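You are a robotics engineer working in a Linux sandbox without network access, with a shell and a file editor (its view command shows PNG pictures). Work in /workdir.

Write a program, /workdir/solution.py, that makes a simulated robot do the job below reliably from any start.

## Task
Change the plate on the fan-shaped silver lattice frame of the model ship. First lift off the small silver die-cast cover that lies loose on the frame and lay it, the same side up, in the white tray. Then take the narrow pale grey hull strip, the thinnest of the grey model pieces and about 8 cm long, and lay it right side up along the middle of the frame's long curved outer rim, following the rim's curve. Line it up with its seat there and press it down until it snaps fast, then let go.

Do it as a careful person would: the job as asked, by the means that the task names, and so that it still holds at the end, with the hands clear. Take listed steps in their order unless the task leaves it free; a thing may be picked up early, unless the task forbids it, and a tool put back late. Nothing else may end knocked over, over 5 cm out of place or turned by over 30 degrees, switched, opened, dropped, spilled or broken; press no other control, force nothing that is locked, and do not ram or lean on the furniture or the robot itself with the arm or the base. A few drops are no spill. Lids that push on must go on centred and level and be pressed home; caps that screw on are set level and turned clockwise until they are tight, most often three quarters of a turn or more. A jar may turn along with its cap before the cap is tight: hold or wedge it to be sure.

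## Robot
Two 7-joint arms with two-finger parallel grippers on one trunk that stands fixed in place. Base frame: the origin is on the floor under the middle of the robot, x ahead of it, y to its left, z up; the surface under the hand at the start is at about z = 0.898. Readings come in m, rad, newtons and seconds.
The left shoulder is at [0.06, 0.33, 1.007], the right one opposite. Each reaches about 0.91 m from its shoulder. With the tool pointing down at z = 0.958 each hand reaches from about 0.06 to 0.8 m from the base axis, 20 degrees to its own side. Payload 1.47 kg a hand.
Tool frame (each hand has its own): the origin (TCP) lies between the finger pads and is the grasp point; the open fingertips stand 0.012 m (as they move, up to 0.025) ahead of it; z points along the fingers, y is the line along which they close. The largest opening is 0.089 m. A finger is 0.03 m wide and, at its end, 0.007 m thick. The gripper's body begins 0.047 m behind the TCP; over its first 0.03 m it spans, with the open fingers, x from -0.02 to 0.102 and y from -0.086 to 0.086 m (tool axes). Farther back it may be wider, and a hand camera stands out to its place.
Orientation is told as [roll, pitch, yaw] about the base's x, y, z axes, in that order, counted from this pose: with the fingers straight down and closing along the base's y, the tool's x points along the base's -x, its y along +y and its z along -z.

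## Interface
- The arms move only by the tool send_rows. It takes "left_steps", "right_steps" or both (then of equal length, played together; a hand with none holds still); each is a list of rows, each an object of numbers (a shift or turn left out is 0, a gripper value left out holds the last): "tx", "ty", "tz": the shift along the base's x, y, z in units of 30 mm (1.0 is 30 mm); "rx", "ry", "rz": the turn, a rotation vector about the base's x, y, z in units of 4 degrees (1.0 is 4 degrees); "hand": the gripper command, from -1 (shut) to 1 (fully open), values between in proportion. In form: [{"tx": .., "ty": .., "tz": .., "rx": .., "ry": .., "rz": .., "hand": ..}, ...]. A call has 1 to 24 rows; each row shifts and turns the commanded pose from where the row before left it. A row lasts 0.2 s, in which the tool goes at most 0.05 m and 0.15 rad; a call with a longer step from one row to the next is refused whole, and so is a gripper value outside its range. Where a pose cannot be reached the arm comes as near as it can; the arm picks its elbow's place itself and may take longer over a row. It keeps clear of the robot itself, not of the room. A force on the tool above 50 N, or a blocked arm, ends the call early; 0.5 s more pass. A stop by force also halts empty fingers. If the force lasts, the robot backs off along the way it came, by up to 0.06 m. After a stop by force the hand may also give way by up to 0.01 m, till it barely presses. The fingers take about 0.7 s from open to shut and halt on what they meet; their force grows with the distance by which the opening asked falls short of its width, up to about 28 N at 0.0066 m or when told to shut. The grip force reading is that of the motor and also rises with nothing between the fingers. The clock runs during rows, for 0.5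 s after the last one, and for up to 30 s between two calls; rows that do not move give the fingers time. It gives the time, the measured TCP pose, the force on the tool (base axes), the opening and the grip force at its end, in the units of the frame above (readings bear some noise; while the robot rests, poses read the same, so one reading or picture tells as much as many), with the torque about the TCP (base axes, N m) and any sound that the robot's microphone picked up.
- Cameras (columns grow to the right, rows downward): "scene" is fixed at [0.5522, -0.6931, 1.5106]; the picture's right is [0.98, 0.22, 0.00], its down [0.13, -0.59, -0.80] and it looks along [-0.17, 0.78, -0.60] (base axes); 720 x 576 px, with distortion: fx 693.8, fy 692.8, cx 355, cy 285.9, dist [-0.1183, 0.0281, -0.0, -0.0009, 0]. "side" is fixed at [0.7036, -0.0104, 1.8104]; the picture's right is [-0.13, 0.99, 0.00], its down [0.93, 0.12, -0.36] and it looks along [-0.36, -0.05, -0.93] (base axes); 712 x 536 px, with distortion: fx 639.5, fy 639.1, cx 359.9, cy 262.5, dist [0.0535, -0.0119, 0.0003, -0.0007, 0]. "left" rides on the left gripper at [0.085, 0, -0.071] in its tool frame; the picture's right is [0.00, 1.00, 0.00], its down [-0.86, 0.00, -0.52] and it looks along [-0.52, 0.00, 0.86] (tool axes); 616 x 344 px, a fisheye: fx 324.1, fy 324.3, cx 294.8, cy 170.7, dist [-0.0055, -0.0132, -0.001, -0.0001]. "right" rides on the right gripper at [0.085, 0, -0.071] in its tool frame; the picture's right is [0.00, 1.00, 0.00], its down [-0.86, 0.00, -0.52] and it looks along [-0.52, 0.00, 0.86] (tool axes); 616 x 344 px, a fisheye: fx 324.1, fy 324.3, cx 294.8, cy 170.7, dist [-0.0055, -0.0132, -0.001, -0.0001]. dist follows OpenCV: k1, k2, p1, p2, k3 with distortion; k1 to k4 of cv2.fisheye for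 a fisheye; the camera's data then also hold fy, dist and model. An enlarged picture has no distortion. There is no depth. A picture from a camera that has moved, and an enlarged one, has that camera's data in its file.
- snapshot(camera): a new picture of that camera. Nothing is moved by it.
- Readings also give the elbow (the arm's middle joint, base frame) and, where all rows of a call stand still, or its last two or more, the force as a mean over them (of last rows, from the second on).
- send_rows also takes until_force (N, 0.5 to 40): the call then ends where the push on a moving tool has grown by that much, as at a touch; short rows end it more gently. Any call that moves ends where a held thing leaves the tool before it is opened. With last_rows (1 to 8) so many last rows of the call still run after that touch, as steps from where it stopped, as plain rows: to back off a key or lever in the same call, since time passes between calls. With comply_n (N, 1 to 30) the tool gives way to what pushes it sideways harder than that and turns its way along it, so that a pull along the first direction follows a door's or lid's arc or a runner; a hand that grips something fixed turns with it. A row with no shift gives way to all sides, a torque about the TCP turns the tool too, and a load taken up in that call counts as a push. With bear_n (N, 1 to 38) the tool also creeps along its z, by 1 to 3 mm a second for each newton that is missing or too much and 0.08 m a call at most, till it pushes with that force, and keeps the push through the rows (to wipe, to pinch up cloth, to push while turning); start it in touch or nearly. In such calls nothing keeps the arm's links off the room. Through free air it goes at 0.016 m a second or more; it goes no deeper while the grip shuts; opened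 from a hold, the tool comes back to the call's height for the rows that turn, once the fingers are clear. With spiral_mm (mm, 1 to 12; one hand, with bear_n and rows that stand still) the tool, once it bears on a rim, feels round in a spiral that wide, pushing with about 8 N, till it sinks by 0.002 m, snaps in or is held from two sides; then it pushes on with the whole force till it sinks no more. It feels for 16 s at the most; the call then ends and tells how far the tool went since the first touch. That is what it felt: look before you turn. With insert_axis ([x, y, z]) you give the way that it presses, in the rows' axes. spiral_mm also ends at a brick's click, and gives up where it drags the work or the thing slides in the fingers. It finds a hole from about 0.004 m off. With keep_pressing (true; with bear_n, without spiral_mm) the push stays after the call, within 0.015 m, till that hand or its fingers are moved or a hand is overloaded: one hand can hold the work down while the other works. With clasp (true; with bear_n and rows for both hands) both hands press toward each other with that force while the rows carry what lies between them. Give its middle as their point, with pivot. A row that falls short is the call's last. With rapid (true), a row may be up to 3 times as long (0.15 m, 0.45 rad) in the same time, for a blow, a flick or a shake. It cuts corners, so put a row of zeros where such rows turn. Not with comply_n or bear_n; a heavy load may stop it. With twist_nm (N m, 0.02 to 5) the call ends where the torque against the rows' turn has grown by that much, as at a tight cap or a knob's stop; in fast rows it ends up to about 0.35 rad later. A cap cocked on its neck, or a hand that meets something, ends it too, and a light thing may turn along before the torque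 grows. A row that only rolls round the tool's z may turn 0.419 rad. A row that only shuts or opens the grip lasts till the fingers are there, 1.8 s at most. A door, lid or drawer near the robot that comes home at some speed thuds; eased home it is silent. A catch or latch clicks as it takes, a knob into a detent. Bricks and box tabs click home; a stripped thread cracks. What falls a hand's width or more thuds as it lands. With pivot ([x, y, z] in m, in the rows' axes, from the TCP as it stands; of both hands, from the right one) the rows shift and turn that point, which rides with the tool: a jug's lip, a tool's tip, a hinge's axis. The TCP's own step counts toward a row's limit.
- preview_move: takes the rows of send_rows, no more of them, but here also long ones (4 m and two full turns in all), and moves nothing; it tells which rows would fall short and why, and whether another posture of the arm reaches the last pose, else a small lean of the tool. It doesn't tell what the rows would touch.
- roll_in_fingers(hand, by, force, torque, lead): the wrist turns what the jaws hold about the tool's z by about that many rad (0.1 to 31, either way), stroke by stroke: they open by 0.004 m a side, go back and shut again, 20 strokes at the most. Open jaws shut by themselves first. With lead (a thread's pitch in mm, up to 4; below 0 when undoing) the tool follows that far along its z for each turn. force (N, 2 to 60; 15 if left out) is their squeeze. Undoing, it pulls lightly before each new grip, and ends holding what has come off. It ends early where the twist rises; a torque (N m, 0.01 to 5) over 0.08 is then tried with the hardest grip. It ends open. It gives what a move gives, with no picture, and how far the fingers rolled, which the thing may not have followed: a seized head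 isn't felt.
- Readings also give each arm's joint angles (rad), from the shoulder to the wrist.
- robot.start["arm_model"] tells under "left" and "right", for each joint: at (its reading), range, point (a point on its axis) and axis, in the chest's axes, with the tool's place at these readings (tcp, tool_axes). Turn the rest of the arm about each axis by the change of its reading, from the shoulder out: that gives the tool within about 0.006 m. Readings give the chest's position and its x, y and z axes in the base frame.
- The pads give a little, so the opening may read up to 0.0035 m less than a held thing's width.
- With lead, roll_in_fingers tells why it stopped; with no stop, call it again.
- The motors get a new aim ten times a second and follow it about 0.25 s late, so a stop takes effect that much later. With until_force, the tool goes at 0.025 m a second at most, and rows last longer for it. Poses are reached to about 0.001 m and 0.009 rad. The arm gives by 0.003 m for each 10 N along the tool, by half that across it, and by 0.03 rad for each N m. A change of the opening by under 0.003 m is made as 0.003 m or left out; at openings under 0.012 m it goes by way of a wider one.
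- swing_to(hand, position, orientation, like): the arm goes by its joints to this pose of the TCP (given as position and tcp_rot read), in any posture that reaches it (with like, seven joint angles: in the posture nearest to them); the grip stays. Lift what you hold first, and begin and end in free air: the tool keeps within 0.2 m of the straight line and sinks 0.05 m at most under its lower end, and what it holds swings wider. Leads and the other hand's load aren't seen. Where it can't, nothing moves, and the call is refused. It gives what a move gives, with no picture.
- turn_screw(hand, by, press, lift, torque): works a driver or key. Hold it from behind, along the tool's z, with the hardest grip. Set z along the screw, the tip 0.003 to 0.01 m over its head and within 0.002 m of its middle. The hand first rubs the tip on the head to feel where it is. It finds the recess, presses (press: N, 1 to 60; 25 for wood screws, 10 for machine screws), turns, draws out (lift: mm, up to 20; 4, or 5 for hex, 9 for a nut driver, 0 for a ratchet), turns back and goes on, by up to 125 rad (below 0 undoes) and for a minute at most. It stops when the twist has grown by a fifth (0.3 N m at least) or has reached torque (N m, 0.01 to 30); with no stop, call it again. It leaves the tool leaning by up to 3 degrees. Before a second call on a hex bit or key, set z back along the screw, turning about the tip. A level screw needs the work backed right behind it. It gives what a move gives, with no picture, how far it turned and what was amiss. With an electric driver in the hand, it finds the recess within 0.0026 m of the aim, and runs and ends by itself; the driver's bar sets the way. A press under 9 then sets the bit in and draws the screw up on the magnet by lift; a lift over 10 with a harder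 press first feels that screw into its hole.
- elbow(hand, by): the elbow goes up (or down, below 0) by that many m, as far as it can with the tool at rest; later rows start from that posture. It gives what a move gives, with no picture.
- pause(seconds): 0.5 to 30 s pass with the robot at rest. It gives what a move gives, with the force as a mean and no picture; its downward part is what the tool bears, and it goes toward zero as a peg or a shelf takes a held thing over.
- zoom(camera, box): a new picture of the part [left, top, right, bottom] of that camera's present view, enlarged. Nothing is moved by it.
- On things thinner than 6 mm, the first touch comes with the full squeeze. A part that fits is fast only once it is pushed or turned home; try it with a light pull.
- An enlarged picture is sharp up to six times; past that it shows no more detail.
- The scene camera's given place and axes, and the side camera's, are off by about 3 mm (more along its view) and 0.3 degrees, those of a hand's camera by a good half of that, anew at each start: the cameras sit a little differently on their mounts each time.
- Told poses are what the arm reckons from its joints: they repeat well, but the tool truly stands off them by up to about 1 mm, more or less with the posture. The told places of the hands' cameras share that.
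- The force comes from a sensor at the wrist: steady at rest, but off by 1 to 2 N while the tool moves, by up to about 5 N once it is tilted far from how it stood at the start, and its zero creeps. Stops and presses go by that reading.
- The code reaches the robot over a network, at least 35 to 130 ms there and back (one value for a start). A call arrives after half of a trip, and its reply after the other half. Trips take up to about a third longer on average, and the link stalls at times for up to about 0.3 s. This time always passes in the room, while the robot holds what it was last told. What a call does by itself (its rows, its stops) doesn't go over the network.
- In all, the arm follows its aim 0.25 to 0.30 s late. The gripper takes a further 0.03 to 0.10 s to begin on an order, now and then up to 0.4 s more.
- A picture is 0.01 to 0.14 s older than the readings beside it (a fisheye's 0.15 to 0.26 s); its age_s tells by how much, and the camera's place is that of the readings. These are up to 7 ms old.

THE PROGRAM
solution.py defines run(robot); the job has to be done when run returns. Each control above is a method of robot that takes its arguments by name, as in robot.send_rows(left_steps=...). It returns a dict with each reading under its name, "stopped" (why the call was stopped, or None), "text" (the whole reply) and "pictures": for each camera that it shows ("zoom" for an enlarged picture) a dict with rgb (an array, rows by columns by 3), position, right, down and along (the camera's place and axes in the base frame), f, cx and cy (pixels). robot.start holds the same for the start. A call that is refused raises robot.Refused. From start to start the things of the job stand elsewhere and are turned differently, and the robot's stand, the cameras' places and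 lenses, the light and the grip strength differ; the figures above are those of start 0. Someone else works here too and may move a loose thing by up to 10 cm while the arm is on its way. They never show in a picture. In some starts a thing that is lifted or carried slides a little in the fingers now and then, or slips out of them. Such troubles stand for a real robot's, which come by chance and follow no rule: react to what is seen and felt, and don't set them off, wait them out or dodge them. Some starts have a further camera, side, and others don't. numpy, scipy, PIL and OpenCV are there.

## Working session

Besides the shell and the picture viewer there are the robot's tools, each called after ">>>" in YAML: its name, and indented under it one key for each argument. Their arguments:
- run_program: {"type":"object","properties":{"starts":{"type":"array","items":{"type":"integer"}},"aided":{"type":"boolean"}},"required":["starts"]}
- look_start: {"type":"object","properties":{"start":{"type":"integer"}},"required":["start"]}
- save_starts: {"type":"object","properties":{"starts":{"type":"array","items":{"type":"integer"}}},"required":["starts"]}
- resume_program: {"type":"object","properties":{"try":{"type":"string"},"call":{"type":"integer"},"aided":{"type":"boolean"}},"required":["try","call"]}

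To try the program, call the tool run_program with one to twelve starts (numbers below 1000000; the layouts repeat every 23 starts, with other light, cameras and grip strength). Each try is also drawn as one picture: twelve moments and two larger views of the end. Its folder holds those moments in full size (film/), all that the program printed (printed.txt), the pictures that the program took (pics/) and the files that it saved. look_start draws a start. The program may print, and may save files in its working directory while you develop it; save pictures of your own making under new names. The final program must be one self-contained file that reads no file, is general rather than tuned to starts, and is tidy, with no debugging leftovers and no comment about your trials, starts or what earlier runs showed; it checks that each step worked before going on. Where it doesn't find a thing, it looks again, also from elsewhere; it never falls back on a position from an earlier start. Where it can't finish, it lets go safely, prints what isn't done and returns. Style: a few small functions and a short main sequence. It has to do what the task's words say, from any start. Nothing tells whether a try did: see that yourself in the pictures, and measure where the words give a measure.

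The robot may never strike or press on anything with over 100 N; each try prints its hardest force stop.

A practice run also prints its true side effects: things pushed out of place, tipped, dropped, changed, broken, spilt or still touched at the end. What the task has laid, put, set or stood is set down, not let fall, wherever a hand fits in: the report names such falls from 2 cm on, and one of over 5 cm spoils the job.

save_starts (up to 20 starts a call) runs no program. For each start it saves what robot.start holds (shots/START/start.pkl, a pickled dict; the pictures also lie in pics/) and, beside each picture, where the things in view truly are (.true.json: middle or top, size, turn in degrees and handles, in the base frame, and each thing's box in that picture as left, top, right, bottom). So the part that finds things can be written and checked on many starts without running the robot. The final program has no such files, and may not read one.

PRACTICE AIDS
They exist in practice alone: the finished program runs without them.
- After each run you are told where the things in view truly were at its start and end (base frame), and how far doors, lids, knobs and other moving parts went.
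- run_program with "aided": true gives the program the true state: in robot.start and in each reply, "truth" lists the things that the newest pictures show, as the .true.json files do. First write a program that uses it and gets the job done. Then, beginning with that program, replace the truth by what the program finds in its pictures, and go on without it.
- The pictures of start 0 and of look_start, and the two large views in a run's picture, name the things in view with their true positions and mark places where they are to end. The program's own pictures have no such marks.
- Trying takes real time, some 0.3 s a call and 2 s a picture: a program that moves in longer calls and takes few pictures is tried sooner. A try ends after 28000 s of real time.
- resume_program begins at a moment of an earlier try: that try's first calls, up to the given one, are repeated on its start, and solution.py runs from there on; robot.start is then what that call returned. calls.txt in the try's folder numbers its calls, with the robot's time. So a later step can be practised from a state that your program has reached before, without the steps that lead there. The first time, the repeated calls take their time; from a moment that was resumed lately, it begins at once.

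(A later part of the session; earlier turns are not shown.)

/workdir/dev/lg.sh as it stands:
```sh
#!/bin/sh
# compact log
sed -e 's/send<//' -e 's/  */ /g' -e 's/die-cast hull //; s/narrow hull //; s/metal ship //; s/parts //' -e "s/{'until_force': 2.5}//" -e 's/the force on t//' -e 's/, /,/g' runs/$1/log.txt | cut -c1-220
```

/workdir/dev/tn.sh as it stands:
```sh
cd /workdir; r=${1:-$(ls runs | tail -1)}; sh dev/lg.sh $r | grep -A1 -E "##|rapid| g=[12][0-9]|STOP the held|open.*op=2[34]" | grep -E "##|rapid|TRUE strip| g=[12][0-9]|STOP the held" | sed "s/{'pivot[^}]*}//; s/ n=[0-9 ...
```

```bash
sh /workdir/dev/tn.sh | grep -v "## before" | sed "s/{'rapid': True}//"
```

```text
## blunt
open p=[397.7,186.7,921.9] rot=[-0.2,65.9,90.0] F=[-0.5,2.5,0.1] op=8.4 g=22    ([0.398,0.148,0.899],-88.0,0)
follow  p=[398.2,104.5,936.2] rot=[0.3,-8.0,89.9] F=[0.0,-0.1,0.1] op=8.4 g=16    ([0.399,0.144,0.91],88.0,163)   ([0.401,0.142,0.899],85.0,178) 
## after ([0.401,0.142,0.899],85.0,178) 
## pointed
open p=[403.0,179.0,921.9] rot=[-0.2,65.9,85.2] F=[-0.5,2.8,-0.2] op=7.9 g=21    ([0.4,0.142,0.899],90.0,178)
follow  p=[402.9,160.1,966.2] rot=[-0.7,-42.5,86.1] F=[0.2,0.2,-0.8] op=5.3 g=0 STOP the held thing lef   ([0.402,0.229,0.899],96.0,175) 
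## missed 
## pointed
open p=[397.2,266.3,922.0] rot=[0.2,66.0,96.4] F=[-0.4,2.8,-0.1] op=7.9 g=22    ([0.401,0.229,0.899],100.0,178)
follow  p=[400.1,242.9,962.8] rot=[0.2,-40.6,96.3] F=[0.1,-0.1,-0.7] op=5.3 g=0 STOP the held thing lef   ([0.385,0.316,0.899],108.0,0) 
## missed 
## blunt
open p=[397.8,278.1,921.9] rot=[-0.5,65.7,-72.0] F=[-0.1,0.0,-2.3] op=8.4 g=22    ([0.384,0.316,0.899],109.0,0)
follow  p=[370.7,356.4,937.4] rot=[0.2,-7.7,-71.4] F=[-0.9,0.7,0.3] op=8.4 g=16    ([0.383,0.318,0.91],-73.0,163)   ([0.38,0.318,0.899],-74.0,178) 
## after ([0.38,0.318,0.899],-74.0,178) 
## pointed
open p=[392.2,280.7,921.8] rot=[-0.2,66.0,-74.2] F=[0.0,-0.4,-1.6] op=7.7 g=22    ([0.38,0.319,0.899],-70.0,179)
follow  p=[393.4,278.0,976.3] rot=[0.0,9.5,-74.3] F=[-0.6,0.6,-0.7] op=6.0 g=0 STOP the held thing left   ([0.379,0.301,0.899],-84.0,178) 
## missed 
## blunt
open p=[377.2,339.1,921.8] rot=[0.2,66.1,95.4] F=[-0.3,2.8,0.2] op=8.4 g=21    ([0.379,0.301,0.899],-87.0,178)
follow  p=[376.7,340.2,978.4] rot=[-0.1,6.4,95.3] F=[-0.4,1.7,-0.3] op=5.3 g=0 STOP the held thing left   ([0.358,0.329,0.899],-105.0,0) 
## missed 
## pointed
open p=[347.8,291.5,921.6] rot=[0.1,65.9,-105.1] F=[0.2,0.4,-1.0] op=7.7 g=22    ([0.357,0.33,0.899],-107.0,0)
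follow  p=[351.5,306.3,967.9] rot=[0.4,-44.4,-105.1] F=[-0.4,2.0,0.1] op=5.5 g=0 STOP the held thing le   ([0.341,0.248,0.899],-138.0,178) 
## missed 
## pointed
open p=[313.4,220.9,921.9] rot=[-0.1,65.8,-138.4] F=[0.0,1.2,0.1] op=7.7 g=22    ([0.341,0.248,0.899],-133.0,178)
follow  p=[375.6,275.6,936.8] rot=[-0.2,-8.0,-138.1] F=[-0.4,1.0,-0.3] op=6.0 g=0 STOP the held thing l   ([0.334,0.241,0.903],42.0,90) 
## missed
slips 6
```

```bash
cd /workdir && cat src/a_vision.py
```

```text
"""Moves the die-cast cover from the ship frame into the tray, then snaps the hull strip onto the rim.

Lengths are in metres and angles in radians, except for the outlines, which are in millimetres.
A pose is a 4 x 4 matrix in the base frame; the origin of each thing lies on its top face.
"""
import cv2
import numpy as np
from scipy.ndimage import gaussian_filter1d, map_coordinates, maximum_filter
from scipy.spatial.transform import Rotation

MM = 0.001
TABLE_Z = 0.898
WORK_CENTRE, WORK_RADIUS = (0.5, 0.0), 0.45
FULL_OPENING = 0.0887
FINGER_LENGTH = 0.025        # from the TCP to the tips of nearly shut fingers
CARRY_Z = TABLE_Z + 0.044    # the TCP's height at which the held strip clears the frame and its screws
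COVER_LIFT = 0.027           # takes all of the held cover over the tray's walls, however it lay
COVER_WIDTH, STRIP_WIDTH = 25.3 * MM, 9.7 * MM      # as the fingers read them
UPRIGHT_REACH = 0.675        # from the shoulder, with the fingers straight down


# ---------------------------------------------------------------- poses

def shifted(x=0.0, y=0.0, z=0.0):
    pose = np.eye(4)
    pose[:3, 3] = x, y, z
    return pose


def turned(rotation_vector):
    pose = np.eye(4)
    pose[:3, :3] = Rotation.from_rotvec(rotation_vector).as_matrix()
    return pose


def pose_at(position, yaw=0.0):
    return shifted(*position) @ turned((0, 0, yaw))


def at_height(pose, z):
    return shifted(z=z - pose[2, 3]) @ pose


def yaw_of(pose):
    return np.arctan2(pose[1, 0], pose[0, 0])


def wrap(angle, around=0.0):
    return (angle - around + np.pi) % (2 * np.pi) - np.pi + around


def distance(a, b):
    """The horizontal distance between two poses."""
    return np.linalg.norm(a[:2, 3] - b[:2, 3])


def level(pose):
    return pose_at(pose[:3, 3], yaw_of(pose))


QUARTER_TURN, HALF_TURN = turned((0, 0, np.pi / 2)), turned((0, 0, np.pi))


# ---------------------------------------------------------------- shapes

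class Shape:
    """A thing's top face: counter-clockwise polygons, and points with outward normals along their edges.

    All in millimetres: its height over the table, the cell size at which it is searched for,
    the spacing of the points, and the width of its edges.
    """

    def __init__(self, name, polygons, height, cell, spacing, edge):
        self.name, self.height, self.cell, self.edge = name, height * MM, cell * MM, edge * MM
        polygons = [np.array(p, np.float32) for p in polygons]
        edges = []
        for polygon in polygons:
            for a, b in zip(polygon, np.roll(polygon, -1, axis=0)):
                count = max(1, round(np.linalg.norm(b - a) / spacing))
                normal = np.array([b[1] - a[1], a[0] - b[0]]) / np.linalg.norm(b - a)
                for share in (np.arange(count) + 0.5) / count:
                    point = a + share * (b - a)
                    outside = tuple(map(float, point + 3 * normal))
                    if all(cv2.pointPolygonTest(p, outside, True) < -2.5 for p in polygons if p is not polygon):
                        edges.append([*point * MM, 0, *normal, 0])
        self.points, self.normals = np.hsplit(np.array(edges), 2)
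        self.polygons = [p * MM for p in polygons]


def bar(a, b, width):
    side = np.array([b[1] - a[1], a[0] - b[0]]) / np.linalg.norm(b - a) * width / 2
    return [a + side, b + side, b - side, a - side]


def lattice():
    """The frame's spokes and arcs; the origin is the middle of the outer rim, x points outward."""
    radii, arc_widths = (114.4, 169.1, 224.0, 278.8), (6.4, 6.5, 6.8, 6.9)

    def node(radius, degrees):
        return radius * np.array([np.cos(np.radians(degrees)), np.sin(np.radians(degrees))]) - (radii[-1], 0)

    spokes = [bar(node(radii[0], a), node(radii[-1], a), 7.5) for a in range(-30, 31, 15)]
    return spokes + [bar(node(r, a), node(r, a + 10), width)
                     for r, width in zip(radii, arc_widths) for a in range(-30, 30, 10)]


FRAME = Shape("frame", lattice(), height=9, cell=3, spacing=3, edge=1)
TRAY = Shape("tray", [[(60, -72), (60, 72), (52, 80), (-52, 80), (-60, 72), (-60, -72), (-52, -80), (52, -80)]],
             height=22, cell=4, spacing=4, edge=4)
COVER = Shape("cover", [[(-12.5, -40), (6.5, -38), (12.5, -20), (12.5, 20), (6.5, 38), (-12.5, 40)]],
              height=16, cell=1.5, spacing=1.5, edge=2.5)
STRIP = Shape("strip", [[(3.7, -40.25), (3.43, -30.6), (3.18, -22.6), (2.95, -12.7), (2.83, -2.7), (2.76, 7.2),
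                         (2.64, 17.2), (2.49, 25.1), (2.29, 33.85), (-5.54, 31.65), (-5.87, 26.1), (-6.2, 21.1),
                         (-6.53, 15.2), (-6.72, 9.2), (-6.8, 3.2), (-6.8, -2.7), (-6.69, -8.7), (-6.39, -14.7),
                         (-5.93, -19.7), (-5.26, -24.6), (-4.51, -29.6), (-3.73, -34.6)]],
              height=3.3, cell=1.5, spacing=0.7, edge=1)
HOLES = Shape("seat", [[(1.7 * np.cos(a), y - 1.7 * np.sin(a)) for a in np.radians(range(0, 360, 15))]
                       for y in (-15, 15)], height=11, cell=0.3, spacing=1, edge=0.4)
SEAT = shifted(-2.5 * MM, 1.9 * MM, 1.5 * MM)       # from the frame to the middle between the holes for the pegs


# ---------------------------------------------------------------- seeing

def project(picture, points):
    """The pixels (column, row) at which points of the base frame appear."""
    rays = (points - picture["position"]) @ np.array([picture[k] for k in ("right", "down", "along")]).T
    a, b = np.moveaxis(rays[..., :2] / np.maximum(rays[..., 2:], 1e-6), -1, 0)
    k, r2 = picture.get("dist"), a * a + b * b
    if picture.get("model") == "fisheye":
        angle = np.arctan(np.sqrt(r2))
        scale = angle * np.polyval([*k[::-1], 1], angle ** 2) / np.sqrt(r2 + 1e-18)
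        a, b = a * scale, b * scale
    elif k is not None:
        scale = np.polyval([k[4], k[1], k[0], 1], np.minimum(r2, 2))
        a, b = (a * scale + 2 * k[2] * a * b + k[3] * (r2 + 2 * a * a),
                b * scale + 2 * k[3] * a * b + k[2] * (r2 + 2 * b * b))
    return np.stack([picture["cx"] + picture["f"] * a, picture["cy"] + picture.get("fy", picture["f"]) * b], -1)


def brightness(picture, points):
    """The grey values at which points of the base frame appear; NaN outside the picture."""
    if "grey" not in picture:
        picture["grey"] = picture["rgb"].mean(axis=2)
    pixels = project(picture, points)
    return map_coordinates(picture["grey"], [pixels[..., 1], pixels[..., 0]], order=1, cval=np.nan)


def edge_offsets(picture, points, normals, reach, blur):
    """How far along each normal the picture turns from bright to dark, and where it does so clearly."""
    steps = np.linspace(-reach, reach, 41)
    step, row = steps[1] - steps[0], np.arange(len(points))
    profiles = brightness(picture, points[:, None] + steps[:, None] * normals[:, None])
    seen, profiles = np.isfinite(profiles).all(axis=1), np.nan_to_num(profiles)
    slopes = -gaussian_filter1d(profiles, max(1.2, blur / step), axis=1, order=1, mode="nearest")
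    peak = slopes[:, 1:-1].argmax(axis=1) + 1
    before, at, after = (slopes[row, peak + i] for i in (-1, 0, 1))
    offsets = steps[peak] + step * np.clip(0.5 * (before - after) / (before - 2 * at + after - 1e-9), -1, 1)
    inner, outer = (profiles[row, np.clip(peak + i, 0, 40)] for i in (-8, 8))
    return offsets, seen & (inner - outer > 4 + 0.1 * inner), seen


def fit(picture, shape, guess, reach, lift=0.01 * MM, tilt=1e-4):
    """Fits the shape's outline to the picture's edges within reach of a guessed pose.

    lift and tilt tell how unsure the guess's height and slope are. Returns the pose and the share
    of the outline in view that lies on edges.
    """
    pose, moved = guess.copy(), np.zeros(6)
    prior = np.diag(1 / np.array([0.05, 0.05, lift, tilt, tilt, 1.0]) ** 2)
    pixel = np.linalg.norm(guess[:3, 3] - picture["position"]) / picture["f"]
    finest = max(shape.edge, 2.5 * pixel)
    for span in np.geomspace(max(reach, finest), finest, 7):
        arms, normals, up = shape.points @ pose[:3, :3].T, shape.normals @ pose[:3, :3].T, pose[:3, 2]
        offsets, clear, seen = edge_offsets(picture, arms + pose[:3, 3], normals, span, 0.7 * pixel)
        rays = arms + pose[:3, 3] - picture["position"]
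        gains = normals - np.outer((normals * rays).sum(axis=1) / (rays @ up), up)
        jacobian, change = np.hstack([gains, np.cross(arms, gains)]), np.zeros(6)
        for tolerance in np.geomspace(span, span / 7, 8):
            weights = clear / (1 + ((offsets - jacobian @ change) / tolerance) ** 2) / (0.5 * span) ** 2
            change = np.linalg.solve(jacobian.T * weights @ jacobian + prior,
                                     jacobian.T @ (weights * offsets) - prior @ moved)
        moved += change
        pose[:3, 3] += change[:3]
        pose[:3, :3] = Rotation.from_rotvec(change[3:]).as_matrix() @ pose[:3, :3]
    on_edge = clear & (np.abs(offsets - jacobian @ change) < 0.3 * finest)
    return pose, on_edge.sum() / max(seen.sum(), 0.5 * len(seen))


def top_view(picture, z, centre, radius, cell):
    """A level grid of points round centre, and the grey values there; what is out of view counts as dark."""
    axis = np.arange(-radius, radius, cell)
    grid = np.stack(np.broadcast_arrays(centre[0] + axis, centre[1] + axis[:, None], z), axis=-1)
    view = brightness(picture, grid)
    return grid, np.float32(np.nan_to_num(view, nan=np.percentile(picture["grey"], 25)))


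def best_matches(grid, shape, match):
    """Tries the shape's silhouette at all turns; match scores it at all places. Returns four poses with scores."""
    top, top_yaw = np.zeros((2, *grid.shape[:2]))
    for yaw in np.radians(np.arange(0, 360, 4)):
        corners = [p @ turned((0, 0, yaw))[:2, :2].T / shape.cell for p in shape.polygons]
        low = np.floor(np.vstack(corners).min(axis=0)).astype(int) - 4
        size = np.ceil(np.vstack(corners).max(axis=0)).astype(int) + 5 - low
        silhouette = np.zeros(4 * size[::-1], np.uint8)
        for polygon in corners:
            cv2.fillPoly(silhouette, [np.round(4 * (polygon - low) + 1.5).astype(np.int32)], 255)
        scores = match(np.float32(cv2.resize(silhouette, tuple(size), interpolation=cv2.INTER_AREA)))
        scores = cv2.warpAffine(scores, np.c_[np.eye(2), -low], top.shape)
        top_yaw[scores > top], top = yaw, np.maximum(top, scores)
    peaks = np.argwhere((top == maximum_filter(top, 11)) & (top > 0.3))
    peaks = sorted(map(tuple, peaks), key=lambda peak: -top[peak])[:4]
    return [(pose_at(grid[peak], top_yaw[peak]), top[peak]) for peak in peaks]


def candidates(picture, shape, centre=WORK_CENTRE, radius=WORK_RADIUS):
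    """Yields likely poses of a bright shape in the picture, each with a score from 0 to 1."""
    grid, view = top_view(picture, TABLE_Z + shape.height, centre, radius, shape.cell)
    view += 3 * (np.indices(view.shape).sum(axis=0) % 2)        # keeps blank areas from matching
    for guess, likeness in best_matches(grid, shape, lambda s: cv2.matchTemplate(view, s, cv2.TM_CCOEFF_NORMED)):
        pose, share = best(fit(picture, shape, start, 3 * shape.cell, lift=3 * MM, tilt=0.005)
                           for start in (guess, guess @ HALF_TURN))
        yield pose, share * likeness ** 0.5


def best(scored):
    """The pose with the highest score, and that score."""
    return max(scored, key=lambda pair: pair[1], default=(None, 0.0))


def morph(image, operation, size):
    return cv2.morphologyEx(image, operation, cv2.getStructuringElement(cv2.MORPH_ELLIPSE, (size, size)))


def inside_tray(tray, points):
    """How far points lie inside the tray's outline."""
    return (TRAY.polygons[0].max(axis=0) - np.abs((points - tray[:3, 3]) @ tray[:3, :2])).min(axis=-1)


def find_cover(picture, tray, place):
    """The cover's pose near a place, or None.

    Outside the tray it is a bright patch wider than the frame's bars; inside, only its dark outline shows.
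    """
    grid, view = top_view(picture, TABLE_Z + COVER.height, place[:2, 3], 0.17, COVER.cell)
    view, depth = np.log(view + 10), inside_tray(tray, grid)
    dark = np.percentile(view, 25)
    patches = morph(np.where(depth < -2 * MM, view, dark), cv2.MORPH_OPEN, 7)
    edges = (morph(patches, cv2.MORPH_GRADIENT, 3) / 0.3 * (depth < -4 * MM)
             + morph(cv2.GaussianBlur(view, (0, 0), 0.6), cv2.MORPH_BLACKHAT, 5) / 0.05 * (depth > 11 * MM))
    edges = morph(np.minimum(edges, 1) ** 2, cv2.MORPH_DILATE, 3)
    not_cover = np.maximum(edges, (patches < dark + 0.25) & (depth < -4 * MM))

    def match(silhouette):
        body = np.float32(silhouette > 127)
        rim, core = body - morph(body, cv2.MORPH_ERODE, 3), morph(body, cv2.MORPH_ERODE, 9)
        return (cv2.matchTemplate(edges, rim / rim.sum(), cv2.TM_CCORR)
                - cv2.matchTemplate(not_cover, core / core.sum(), cv2.TM_CCORR))

    pose, score = best((pose, score - 20 * distance(pose, place) ** 2)
                       for pose, score in best_matches(grid, COVER, match))
    return pose if score > 0.5 else None
```

```bash
cd /workdir && cat src/b_arm.py && cat src/c_task.py
```

```text
# ---------------------------------------------------------------- the robot

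class Unfinished(Exception):
    """The job can't be carried on."""


class Missed(Exception):
    """The fingers don't have the thing, or no longer have it."""


class Arm:
    """One arm. Its pose is the TCP's, counted from the fingers pointing down and closing along y."""

    def __init__(self, robot, side, pictures):
        self.robot, self.side, self.pictures, self.reply = robot, side, pictures, robot.start
        self.sign = 1 if side == "left" else -1
        self.mid_yaw = 2.4 * self.sign
        self.shoulder = np.add(robot.start["chest position"], robot.start["arm_model"][side]["point"][0])
        self.heard, self.held_width, self.taken_at = "", None, None

    @property
    def pose(self):
        pose = pose_at(self.reply[f"{self.side}_position"])
        pose[:3, :3] = Rotation.from_euler("xyz", self.reply[f"{self.side}_tcp_rot"]).as_matrix()
        return pose

    @property
    def z(self):
        return self.pose[2, 3]

    @property
    def tips(self):
        return (self.pose @ shifted(z=-FINGER_LENGTH))[:3, 3]

    @property
    def opening(self):
        return self.reply[f"{self.side}_opening"]

    @property
    def snapped(self):
        """Whether a snap was heard, and no pop of the part coming off again after it."""
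        return self.heard.rfind("snap") > self.heard.rfind("pop")

    def stretch(self, pose):
        return np.linalg.norm(pose[:2, 3] - self.shoulder[:2])

    def grip_pose(self, pose, turn=0.0):
        """The upright pose that grips a thing across its width and leaves the wrist room for a later turn."""
        def effort(yaw):
            yaw = wrap(yaw, self.mid_yaw)
            strain = max(abs(yaw - self.mid_yaw), abs(wrap(yaw + turn - self.mid_yaw)))
            return abs(yaw - wrap(yaw_of(self.pose), self.mid_yaw)) + 10 * (strain > 2.8)
        return pose_at(pose[:3, 3], min(yaw_of(pose) + np.pi / 2, yaw_of(pose) - np.pi / 2, key=effort))

    def leaning(self, pose):
        """Tips an upright pose about the fingertips, as far as the arm needs in order to reach it."""
        outward = np.append(pose[:2, 3] - self.shoulder[:2], 0) / self.stretch(pose)
        lean = np.clip((self.stretch(pose) - UPRIGHT_REACH) / 0.24, 0, 0.45)
        tips = pose @ shifted(z=-FINGER_LENGTH) @ turned(lean * np.cross(outward, (0, 0, 1)) @ pose[:3, :3])
        return shifted(z=40 * MM * lean) @ tips @ shifted(z=FINGER_LENGTH)

    def send(self, rows, **options):
        self.pictures.clear()
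        rows = [{key: float(value) for key, value in row.items()} for row in rows]
        self.reply = self.robot.send_rows(**{f"{self.side}_steps": rows}, **options)
        self.heard += str(self.reply.get("heard", ""))
        if self.held_width and abs(self.opening - self.held_width) > 2 * MM:
            raise Missed
        return self.reply["stopped"]

    def open(self, width, held_width=None):
        self.held_width = held_width
        self.send([{"hand": 2 * width / FULL_OPENING - 1}])

    def grip(self, width, squeeze):
        """Shuts on a thing of this width. From here on, any move raises Missed if it isn't in the fingers."""
        self.open(width - squeeze, width)
        self.taken_at = self.pose

    def follow(self, poses, **options):
        """Goes through these poses, with one row for each, unless it is stopped."""
        rows = []
        for a, b in zip([self.pose, *poses], poses):
            turn = Rotation.from_matrix(b[:3, :3] @ a[:3, :3].T).as_rotvec(degrees=True)
            rows.append(dict(zip(("tx", "ty", "tz", "rx", "ry", "rz"), [*(b - a)[:3, 3] / 0.03, *turn / 4])))
        for first in range(0, len(rows), 24):
            if self.send(rows[first:first + 24], **options):
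                return

    def move(self, target, step=40 * MM):
        """Goes straight to a pose, turning the wrist within its range."""
        ends = self.pose, target
        yaws = [wrap(yaw_of(end), self.mid_yaw) for end in ends]
        leans = [Rotation.from_matrix((end @ turned((0, 0, -yaw)))[:3, :3]).as_rotvec()
                 for end, yaw in zip(ends, yaws)]
        places = [end[:3, 3] for end in ends]
        angle = abs(yaws[1] - yaws[0]) + np.linalg.norm(leans[1] - leans[0])
        count = 2 + int(max(np.linalg.norm(places[1] - places[0]) / step, angle / 0.14))
        path = zip(*(np.linspace(*pair, count)[1:] for pair in (places, leans, yaws)))
        self.follow([shifted(*place) @ turned(lean) @ turned((0, 0, yaw)) for place, lean, yaw in path])

    def rise(self, z, step=40 * MM):
        """Goes straight up to this height; after a press, the first move only takes the load off."""
        for _ in range(3):
            if self.z < z - 1.5 * MM:
                self.move(at_height(self.pose, z), step)

    def hover(self, pose, height):
        """Goes to where the hand's camera looks at an upright pose's place, the TCP this far over the table."""
        self.rise(TABLE_Z + 0.07)
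        low = self.leaning(at_height(pose, TABLE_Z + FINGER_LENGTH))
        self.move(low @ shifted(z=height - FINGER_LENGTH))

    def touch_down(self, tips_z=TABLE_Z - 10 * MM):
        """Sinks till it meets something, twice over to be sure, at most till the fingertips are at tips_z."""
        last = np.inf
        while last - self.z > 0.7 * MM and self.z > tips_z + FINGER_LENGTH + 0.7 * MM:
            last, drop = self.z, min(self.z - FINGER_LENGTH - tips_z, 24 * MM)
            count = int(np.ceil(0.99 * drop / MM))
            self.send([{"tz": -drop / count / 0.03}] * count, until_force=2.5)

    def let_go(self):
        """Opens the fingers a little and draws them straight up."""
        self.open(self.opening + 9 * MM)
        self.rise(self.z + 15 * MM, 5 * MM)
        self.rise(TABLE_Z + 0.085)

    def set_down(self, hand):
        """Carries what it holds to over this pose of the hand, and sets it down there."""
        self.rise(self.taken_at[2, 3] + 19 * MM, 4 * MM)
        self.move(at_height(hand, self.z), 20 * MM)
        self.touch_down()
        self.let_go()

    def park(self):
        home = pose_at((0.33, 0.45 * self.sign, TABLE_Z + 0.27))
        if distance(self.pose, home) > 0.01:
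            self.rise(TABLE_Z + 0.15)
            self.move(home)


class Bench:
    """The two arms and the cameras, and the ways of finding things with them."""

    def __init__(self, robot):
        self.robot, self.pictures = robot, dict(robot.start["pictures"])
        self.arms = [Arm(robot, side, self.pictures) for side in ("left", "right")]

    def look(self, camera):
        """The camera's present picture; it is taken anew after any move."""
        if camera not in self.pictures:
            self.pictures[camera] = self.robot.snapshot(camera=camera)["pictures"][camera]
        return self.pictures[camera]

    def zoom(self, camera, pose):
        """An enlarged picture of the 12 cm round a place."""
        view = self.look(camera)
        half = min(0.062 * view["f"] / np.linalg.norm(pose[:3, 3] - view["position"]), 130) * np.array([1, 0.5])
        centre = np.clip(project(view, pose[:3, 3]), half, view["rgb"].shape[1::-1] - half)
        box = [int(edge) for edge in (*centre - half, *centre + half)]
        return self.robot.zoom(camera=camera, box=box)["pictures"]["zoom"]

    def nearer_arm(self, *poses):
        """The arm that best reaches all of these poses; the other one is moved out of its way."""
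        near, far = sorted(self.arms, key=lambda arm: max(map(arm.stretch, poses)))
        far.park()
        return near

    def search(self, shape):
        """The shape's pose from the camera that shows it best, or None. The strip has to pass a closer look."""
        found = [(score, pose, camera) for camera in self.robot.start["pictures"]
                 for pose, score in candidates(self.look(camera), shape)]
        for score, pose, camera in sorted(found, key=lambda entry: -entry[0])[:6]:
            if shape is STRIP:
                pose, score = best(candidates(self.zoom(camera, pose), STRIP, pose[:2, 3], 0.075))
            if score > 0.65:
                return level(pose)
        return None

    def locate(self, shape):
        """Searches for the shape, if need be again with the arms out of the way and from other places."""
        pose, places = self.search(shape), [None, (0.4, 0.05), (0.55, -0.1), (0.4, 0.25), (0.3, -0.15)]
        while pose is None:
            if not places:
                raise Unfinished(f"the {shape.name} is nowhere to be seen")
            for arm in self.arms:
                arm.park()
            if place := places.pop(0):
                view = pose_at((*place, TABLE_Z + 0.22))
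                self.nearer_arm(view).move(view)
            pose = self.search(shape)
        return pose


# ---------------------------------------------------------------- the cover

def spot_cover(bench, arm, tray, place, height):
    """Looks down on a place from this height. Returns the cover's pose near it, or None."""
    arm.hover(place, height)
    picture = bench.look(arm.side)
    seen, share = fit(picture, TRAY, tray, 20 * MM, lift=3 * MM, tilt=0.005)
    return find_cover(picture, seen if share > 0.4 else tray, place)


def locate_cover(bench, arm, tray, place):
    """Looks for the cover at a place and, failing that, round about it."""
    arm.rise(TABLE_Z + 0.085)
    arm.open(FULL_OPENING)
    for x, y in ((0, 0), (0.08, 0), (-0.08, 0), (0, 0.08), (0, -0.08)):
        cover = spot_cover(bench, arm, tray, shifted(x, y) @ level(place), 0.16)
        if cover is not None:
            return cover
    raise Unfinished("the cover is nowhere to be seen")


def lies_in_tray(cover, tray):
    ends = np.array([(cover @ shifted(y=end))[:3, 3] for end in (-40 * MM, 40 * MM)])
    return inside_tray(tray, ends).min() > 6 * MM


def pick_cover(bench, arm, tray, cover):
    """Checks the cover's place from close by and grips it by its long sides."""
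    arm.open(42 * MM)
    cover = spot_cover(bench, arm, tray, arm.grip_pose(cover), 0.09)
    if cover is None:
        raise Missed
    hand = arm.leaning(at_height(arm.grip_pose(cover), TABLE_Z + TRAY.height + FINGER_LENGTH + 4 * MM))
    arm.move(at_height(hand, hand[2, 3] + 20 * MM))
    arm.move(hand, 10 * MM)
    arm.touch_down()
    arm.rise(arm.z + 3.5 * MM)
    arm.grip(COVER_WIDTH, COVER_WIDTH)


def lay_in_tray(bench, arm, tray):
    """Carries the cover to the tray, end first, and sets it on the floor; or puts it back if the tray has gone."""
    z = arm.z + COVER_LIFT
    arm.rise(z, 8 * MM)
    aside = pose_at(arm.pose[:3, 3], yaw_of(arm.grip_pose(tray @ QUARTER_TURN)))
    arm.move(aside)
    arm.move(arm.leaning(pose_at((*tray[:2, 3], z), yaw_of(aside))), 25 * MM)
    seen, share = fit(bench.look(arm.side), TRAY, tray, 20 * MM, lift=3 * MM, tilt=0.005)
    if share > 0.5:
        arm.move(arm.leaning(at_height(arm.grip_pose(seen), z)))
        arm.touch_down()
        arm.let_go()
    else:
        arm.move(aside, 25 * MM)
        arm.set_down(arm.taken_at)


def move_cover(bench):
    place = bench.locate(FRAME) @ shifted(x=-0.07)
    for _ in range(8):
        tray = bench.locate(TRAY)
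        arm = bench.nearer_arm(place, tray)
        cover = locate_cover(bench, arm, tray, arm.grip_pose(place))
        if lies_in_tray(cover, tray):
            return
        try:
            pick_cover(bench, arm, tray, cover)
            lay_in_tray(bench, arm, tray)
        except Missed:
            arm.let_go()
        place = arm.pose @ QUARTER_TURN
    raise Unfinished("the cover is not in the tray")


# ---------------------------------------------------------------- the strip

def grip_spot(strip, frame):
    """Where to grip the strip, and whether it lies clear of the frame.

    On the frame, that is where the fingers reach the table between the bars or, failing that, the raised end.
    """
    middle = level(strip) @ shifted(x=-2 * MM)
    bars = (FRAME.points @ frame[:3, :3].T + frame[:3, 3] - middle[:3, 3]) @ middle[:3, :2]
    free = [along for along in np.arange(-8, 9) * 3 * MM if np.abs(bars - (0, along)).max(axis=1).min() > 18 * MM]
    support = np.median([y for x, y in bars if abs(x) < 5 * MM and abs(y) < 37 * MM] or [0])
    along = min(free, key=abs, default=np.clip(support + np.copysign(12 * MM, support), -27 * MM, 27 * MM))
    return middle @ shifted(y=along), len(free) == 17


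def pick_strip(bench, arm, strip, frame):
    """Checks the strip's place from close by and grips it by its long edges, as deep as the fingers go.

    Returns its pose in the hand, or None if it didn't lie flat on the table.
    """
    turn = yaw_of(frame) - yaw_of(strip)
    arm.open(24 * MM)
    arm.hover(arm.grip_pose(strip, turn), 0.058)
    seen, score = best(candidates(bench.zoom(arm.side, strip), STRIP, strip[:2, 3], 0.075))
    if score < 0.65 or distance(seen, strip) > 25 * MM:
        raise Missed
    seen_frame, share = fit(bench.look(arm.side), FRAME, frame, 20 * MM, lift=4 * MM, tilt=0.005)
    spot, clear = grip_spot(seen, seen_frame if share > 0.5 else frame)
    if not clear:
        arm.open(16 * MM)
    arm.move(at_height(arm.grip_pose(spot, turn), TABLE_Z + FINGER_LENGTH + 20 * MM), 10 * MM)
    arm.touch_down()
    arm.send([{"tz": -0.6 * MM / 0.03}])
    arm.grip(STRIP_WIDTH, 3.7 * MM)
    return np.linalg.inv(arm.pose) @ seen if clear and arm.tips[2] < TABLE_Z + 2 * MM else None


def sight_seat(bench, arm, frame, held):
    """Holds the strip over a dark cell beside its seat, and measures it and the seat's holes in one picture.

    Returns the frame's pose and the hand's pose that puts the pegs over the holes, or None twice.
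    """
    arm.rise(CARRY_Z, 4 * MM)
    for _ in range(4):
        view = level(frame @ shifted(x=-31 * MM) @ SEAT @ np.linalg.inv(held))
        arm.move(at_height(view, CARRY_Z), 20 * MM)
        seen, share = fit(bench.look(arm.side), FRAME, frame, 20 * MM, lift=4 * MM, tilt=0.005)
        if share > 0.5 and distance(seen, frame) < 6 * MM:
            picture = bench.zoom(arm.side, arm.pose @ held)
            holes, holes_share = fit(picture, HOLES, level(seen) @ SEAT, 2 * MM, lift=2 * MM)
            over_holes = arm.z - arm.taken_at[2, 3] + STRIP.height - HOLES.height
            strip, strip_share = fit(picture, STRIP, at_height(arm.pose @ held, holes[2, 3] + over_holes), 6 * MM)
            if holes_share > 0.6 and strip_share > 0.4:
                return seen, level(holes @ np.linalg.inv(strip) @ arm.pose)
        frame = seen if share > 0.5 else bench.search(FRAME)
        if frame is None:
            break
    return None, None


def strip_on_seat(bench, arm, frame):
    """Whether the hand's camera shows the strip lying where its seat is."""
    frame, _ = fit(bench.look(arm.side), FRAME, frame, 12 * MM, lift=2 * MM, tilt=0.005)
    seat = frame @ SEAT @ shifted(z=1.5 * MM)
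    strip, share = fit(bench.zoom(arm.side, seat), STRIP, seat, 2 * MM)
    return share > 0.3 and distance(strip, seat) < 3 * MM


def work_in(arm):
    """Presses ever harder till it snaps, easing the work to and fro so that the pegs find the holes' middle."""
    touched, inward = arm.tips, (arm.shoulder - arm.pose[:3, 3])[:2] / arm.stretch(arm.pose)
    for force in (12, 18, 25, 32):
        for way in (inward, -inward):
            tx, ty = way * 1.2 * MM / 0.03
            for _ in range(force // 2):
                if arm.send([{"tx": tx, "ty": ty}, {}, {}], bear_n=force) or arm.snapped:
                    return
                if (arm.tips - touched)[:2] @ way > 1 * MM:
                    break


def press_home(arm, above):
    """Presses on the strip with the shut fingertips. Tells whether it was heard to snap."""
    arm.open(0)
    arm.move(above, 15 * MM)
    arm.touch_down(TABLE_Z + 5 * MM)
    work_in(arm)
    arm.rise(TABLE_Z + 0.085)
    arm.open(24 * MM)
    return arm.snapped


def seat_strip(bench, arm, frame, held):
    """Lays the held strip with its pegs in their holes and presses it home. Tells whether it sits fast."""
    frame, goal = sight_seat(bench, arm, frame, held)
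    if goal is None:
        arm.set_down(arm.taken_at)
        return False
    above = at_height(goal, arm.taken_at[2, 3] + HOLES.height + 6 * MM)
    arm.move(above, 10 * MM)
    arm.touch_down(TABLE_Z + 5 * MM)
    arm.let_go()
    return strip_on_seat(bench, arm, frame) and press_home(arm, above) and strip_on_seat(bench, arm, frame)


def mount_strip(bench):
    home = None
    for _ in range(12):
        strip, frame = bench.locate(STRIP), bench.locate(FRAME)
        home = strip if home is None else home
        arm = bench.nearer_arm(strip, frame, home)
        try:
            held = pick_strip(bench, arm, strip, frame)
            if held is None:
                arm.set_down(arm.grip_pose(home))
            elif seat_strip(bench, arm, frame, held):
                return
        except Missed:
            arm.let_go()
            arm.open(FULL_OPENING)
            arm.hover(level(arm.pose), 0.12)
        if arm.snapped:
            break
    raise Unfinished("the strip is not fast on the rim")


def run(robot):
    bench = Bench(robot)
    try:
        move_cover(bench)
        mount_strip(bench)
    except Unfinished as trouble:
        print("Not done:", trouble)
    for arm in bench.arms:
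        arm.park()
```

```bash
cd /workdir && cat build.sh && cat dev/tail.py && cat dev/x_turn.py && cat dev/lg.sh dev/sum.sh dev/tn.sh && cat dev/view.py && ls dev runs | head -150
```

```text
#!/bin/sh
cd /workdir
cat src/a_vision.py src/b_arm.py src/c_task.py > src/main.py
if [ "$1" = final ]; then cp src/main.py solution.py; else cat src/main.py dev/tail.py $1 > solution.py; fi
python3 -m py_compile solution.py && wc -l solution.py


# ======================================================== dev logging
import sys as _sys
def _fmt(p):
    return 'None' if p is None else '(%.1f %.1f %.1f | %.2f %.2f %.2f)' % (*(p[:3,3]*1000), *Rotation.from_matrix(p[:3,:3]).as_euler('xyz',degrees=True))
_N=[0]; _SEEN={}
class _Spy:
    def __init__(s, r): s.r=r; s.start=r.start; s.Refused=r.Refused; s.tr(r.start)
    def tr(s, r):
        for t in r.get('truth', []):
            if t['name'] in ('narrow hull strip','die-cast hull cover','metal ship frame','parts tray'):
                v=(t.get('centre',t.get('top')),t.get('yaw'),t.get('tilt'))
                if t['name']=='parts tray': v=(v[0][:2],v[1])
                if _SEEN.get(t['name'])!=v: _SEEN[t['name']]=v; print('      TRUE',t['name'],v)
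    def __getattr__(s, name):
        def call(**kw):
            r=getattr(s.r,name)(**kw); _N[0]+=1
            who=[f.f_code.co_name for f in (_sys._getframe(i) for i in range(1,4))]
            if name=='send_rows':
                side='left' if 'left_steps' in kw else 'right'
                o={k:v for k,v in kw.items() if not k.endswith('_steps')}
                print('%3d %5.1f %s %s n=%d %s p=%s rot=%s F=%s op=%.1f g=%.0f %s %s'%(_N[0],r['clock'],side[0].upper(),'<'.join(who[1:]),len(kw[side+'_steps']),o or '',
                    np.round(np.array(r[side+'_position'])*1000,1).tolist(),np.round(np.degrees(r[side+'_tcp_rot']),1).tolist(),r[side+'_contact_force'],r[side+'_opening']*1000,r[side+'_grip_force'],
                    ('STOP '+r['stopped'].split('): ')[-1][:(14 if 'changed by as much' in r['stopped'] else 120)]) if r['stopped'] else '',{k:v for k,v in r.items() if 'heard' in k or 'went' in k or 'short' in k} or ''))
            else: print('%3d %s %s'%(_N[0],name,kw))
            s.tr(r)
            return r
        return call
_fit,_cand,_run=fit,candidates,run
def fit(picture, shape, guess, *a, **k):
    r=_fit(picture, shape, guess, *a, **k)
    if _sys._getframe(1).f_code.co_name not in ('<genexpr>','<listcomp>'): print('      fit',shape.name,_fmt(guess),'->',_fmt(r[0]),'%.2f'%r[1])
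    return r
def candidates(picture, shape, *a, **k):
    r=list(_cand(picture, shape, *a, **k)); q=sorted(r,key=lambda p:-p[1])
    if q and (a or q[0][1]>0.4): print('      find'+('Z' if a else ''),shape.name,_fmt(q[0][0]),' '.join('%.2f'%s for p,s in q[:2]))
    return r
_find_cover,_bm=find_cover,best_matches
def best_matches(grid,shape,match):
    r=_bm(grid,shape,match); _SEEN['bm']=r; return r
def find_cover(*a):
    r=_find_cover(*a); print('      find_cover',_fmt(r),['%.2f@%.0f,%.0f'%(s,*(p[:2,3]*1000)) for p,s in _SEEN['bm'][:3]]); return r
def run(robot):
    import io, contextlib, traceback
    buf=io.StringIO()
    try:
        with contextlib.redirect_stdout(buf): _run(_Spy(robot))
    finally:
        open('log.txt','w').write(buf.getvalue())
        for l in buf.getvalue().splitlines():
            if l.startswith('Not done'): print(l)
        print('slips',buf.getvalue().count('left the tool'))

UNDER=Shape("under",[STRIP.polygons[0][::-1]*(-1000,1000)],height=2.5,cell=1.5,spacing=0.7,edge=1)
import pickle
def _bench(robot):
    st=pickle.load(open('/workdir/shots/0/start.pkl','rb'))
    s=dict(robot.start); s['arm_model']=st['arm_model']; s['pictures']={k:None for k in ('scene','left','right')}
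    robot.start=s
    b=Bench(robot); b.pictures.clear(); return b
def pitched(angle):
    pose = np.eye(4); pose[:3, :3] = Rotation.from_euler("y", angle).as_matrix(); return pose
CORNER = shifted(x=15 * MM, z=-FINGER_LENGTH)
def turn_over(arm, strip, toward, side=1):
    middle = strip @ shifted(x=2 * MM * side, y=-3 * MM)
    hand = level(max((middle @ QUARTER_TURN, middle @ QUARTER_TURN @ HALF_TURN), key=lambda p: p[:2, 0] @ toward))
    print('   ## blunt' if hand[:3,0]@strip[:3,1]>0 else '   ## pointed')
    def tilted(along, height, angle):
        return at_height(hand, TABLE_Z + height * MM) @ shifted(x=along * MM) @ pitched(np.radians(angle)) @ np.linalg.inv(CORNER)
    arm.open(18 * MM)
    arm.move(tilted(22, 40, 66))
    arm.move(tilted(22, 8, 66), 10 * MM)
    arm.touch_down()
    arm.grip(8.5 * MM, 3 * MM)
    swing = [(-37 + a + 59 * np.cos(np.radians(a)), a / 16 + 59 * np.sin(np.radians(a)), 66 - a) for a in range(16, 113, 16)]
    arm.follow([tilted(*w) for w in [*swing, *np.linspace(swing[-1], (-25, 16, -8), 5)[1:]]], rapid=True)
    arm.open(24 * MM)
    arm.move(at_height(level(arm.pose), TABLE_Z + 0.1))
def truth(bench):
    bench.look('left')
    return _SEEN['narrow hull strip']
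def _run(robot):
    bench=_bench(robot); bench.arms[1].park(); bench.arms[0].hover(pose_at((0.4,0.15,0.9),np.pi/2),0.12)
    for way in (1,1,1,-1,-1,1,-1,-1):
        c,yaw,tilt=truth(bench)
        strip=pose_at(c,np.radians(yaw+90)); arm=bench.nearer_arm(pose_at((0.4,0.2,0.9)))
        arm.open(24*MM); arm.hover(arm.grip_pose(strip),0.058)
        z=bench.zoom(arm.side, strip)
        a,b=(best(candidates(z, sh, strip[:2, 3], 0.075)) for sh in (STRIP,UNDER))
        seen,side=(b[0],1) if tilt>90 else (a[0],-1)
        try:
            print('   ## before',_SEEN['narrow hull strip'])
            turn_over(arm,seen,np.array([0,way]),side=side)
            print('   ## after',_SEEN['narrow hull strip'])
        except Missed:
            print('   ## missed'); arm.let_go(); arm.move(at_height(level(arm.pose), TABLE_Z + 0.14))
#!/bin/sh
# compact log
sed -e 's/send<//' -e 's/  */ /g' -e 's/die-cast hull //; s/narrow hull //; s/metal ship //; s/parts //' -e "s/{'until_force': 2.5}//" -e 's/the force on t//' -e 's/, /,/g' runs/$1/log.txt | cut -c1-220
#!/bin/sh
# one block per start: the seating and anything unusual
python3 /workdir/dev/sum.py "$@"
cd /workdir; r=${1:-$(ls runs | tail -1)}; sh dev/lg.sh $r | grep -A1 -E "##|rapid| g=[12][0-9]|STOP the held|open.*op=2[34]" | grep -E "##|rapid|TRUE strip| g=[12][0-9]|STOP the held" | sed "s/{'pivot[^}]*}//; s/ n=[0-9]*//; s/; the comm.*//" | cut -c1-130 | paste -sd' ' | sed 's/  *\([0-9]* [0-9.]* [LR] \)/\n\1/g; s/ ##/\n##/g; s/TRUE strip//g' | sed 's/^[0-9]* [0-9.]* [LR] //'; tail -5 runs/$r/printed.txt
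import json,sys,glob,os
exec(open('/workdir/src/main.py').read())
def load(p):
    c=json.load(open(p.replace('.png','.json')))
    for k in ['position','right','down','along','dist']:
        if k in c: c[k]=np.array(c[k])
    c['rgb']=cv2.imread(p)[...,::-1].copy(); return c
def fmt(p):
    return 'None' if p is None else '(%.2f %.2f %.2f | %.2f %.2f %.2f)' % (*(p[:3,3]*1000), *Rotation.from_matrix(p[:3,:3]).as_euler('xyz',degrees=True))
def draw(pic,*pairs,scale=1):
    im=cv2.resize(pic['rgb'][...,::-1].copy(),None,fx=scale,fy=scale,interpolation=cv2.INTER_CUBIC)
    for shape,pose in pairs:
        if pose is None: continue
        P=shape.points@pose[:3,:3].T+pose[:3,3]; N=shape.normals@pose[:3,:3].T
        pixel=np.linalg.norm(pose[:3,3]-pic['position'])/pic['f']; fin=max(1e-3,2.5*pixel)
        off,clear,seen=edge_offsets(pic,P,N,fin,0.7*pixel)
        for (u,v),o,c in zip(project(pic,P),off,clear):
            if abs(u)<5000 and abs(v)<5000: cv2.circle(im,(int(((u+.5)*scale-.5)*16),int(((v+.5)*scale-.5)*16)),16,(0,255,0) if c and abs(o)<0.3*fin else (0,0,255),-1,cv2.LINE_AA,4)
    return im
def sheet(out,ims,cols):
    H=max(i.shape[0] for i in ims); W=max(i.shape[1] for i in ims); rows=(len(ims)+cols-1)//cols
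    M=np.zeros((rows*H,cols*W,3),np.uint8)
    for k,i in enumerate(ims): M[k//cols*H:k//cols*H+i.shape[0],k%cols*W:k%cols*W+i.shape[1]]=i
    cv2.imwrite(out,M)
dev:
base.py
beforeafter.py
cal.pkl
cal2.pkl
calib.py
calib2.py
coverset.py
e1.py
e2.py
e3.py
e4.py
e5.py
e6.py
lg.sh
one.sh
seatstats.py
sights.py
sum.py
sum.sh
t_blob.py
t_blob2.py
t_blob3.py
t_blob4.py
t_colour.py
t_cover.py
t_holes.py
t_holes2.py
t_holes3.py
t_outline.py
t_search.py
t_trans.py
t_under.py
tail.py
tn.sh
tools.py
view.py
x_drop.py
x_grip.py
x_half.py
x_map.py
x_prec.py
x_prec2.py
x_press.py
x_ramp.py
x_tip.py
x_tip2.py
x_tip3.py
x_torque.py
x_trials.py
x_turn.py

runs:
002_start0
003_start0
004_start0
005_start0
006_start0
007_start0
008_start0
009_start0
010_start0
011_start0
012_start0
013_start0
014_start0
015_start1
015_start2
015_start3
015_start4
016_start1
016_start2
016_start3
016_start5
016_start6
016_start7
017_start0
017_start2
017_start5
018_start0
018_start2
018_start5
019_start1
019_start6
019_start7
019_start8
019_start9
020_start1
021_start1
022_start1
023_start1
024_start1
025_start1
025_start4
026_start4
027_start0
027_start1
027_start10
027_start2
027_start3
027_start5
028_start0
029_start0
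030_start2
031_start5
032_start10
033_start23
033_start24
033_start25
033_start26
033_start27
033_start28
033_start29
033_start30
034_start23
035_start26
036_start23
037_start26
038_start28
039_start0
040_start24
040_start31
040_start32
040_start33
040_start34
040_start45
041_start34
042_start32
043_start32
044_start32
045_start32
```

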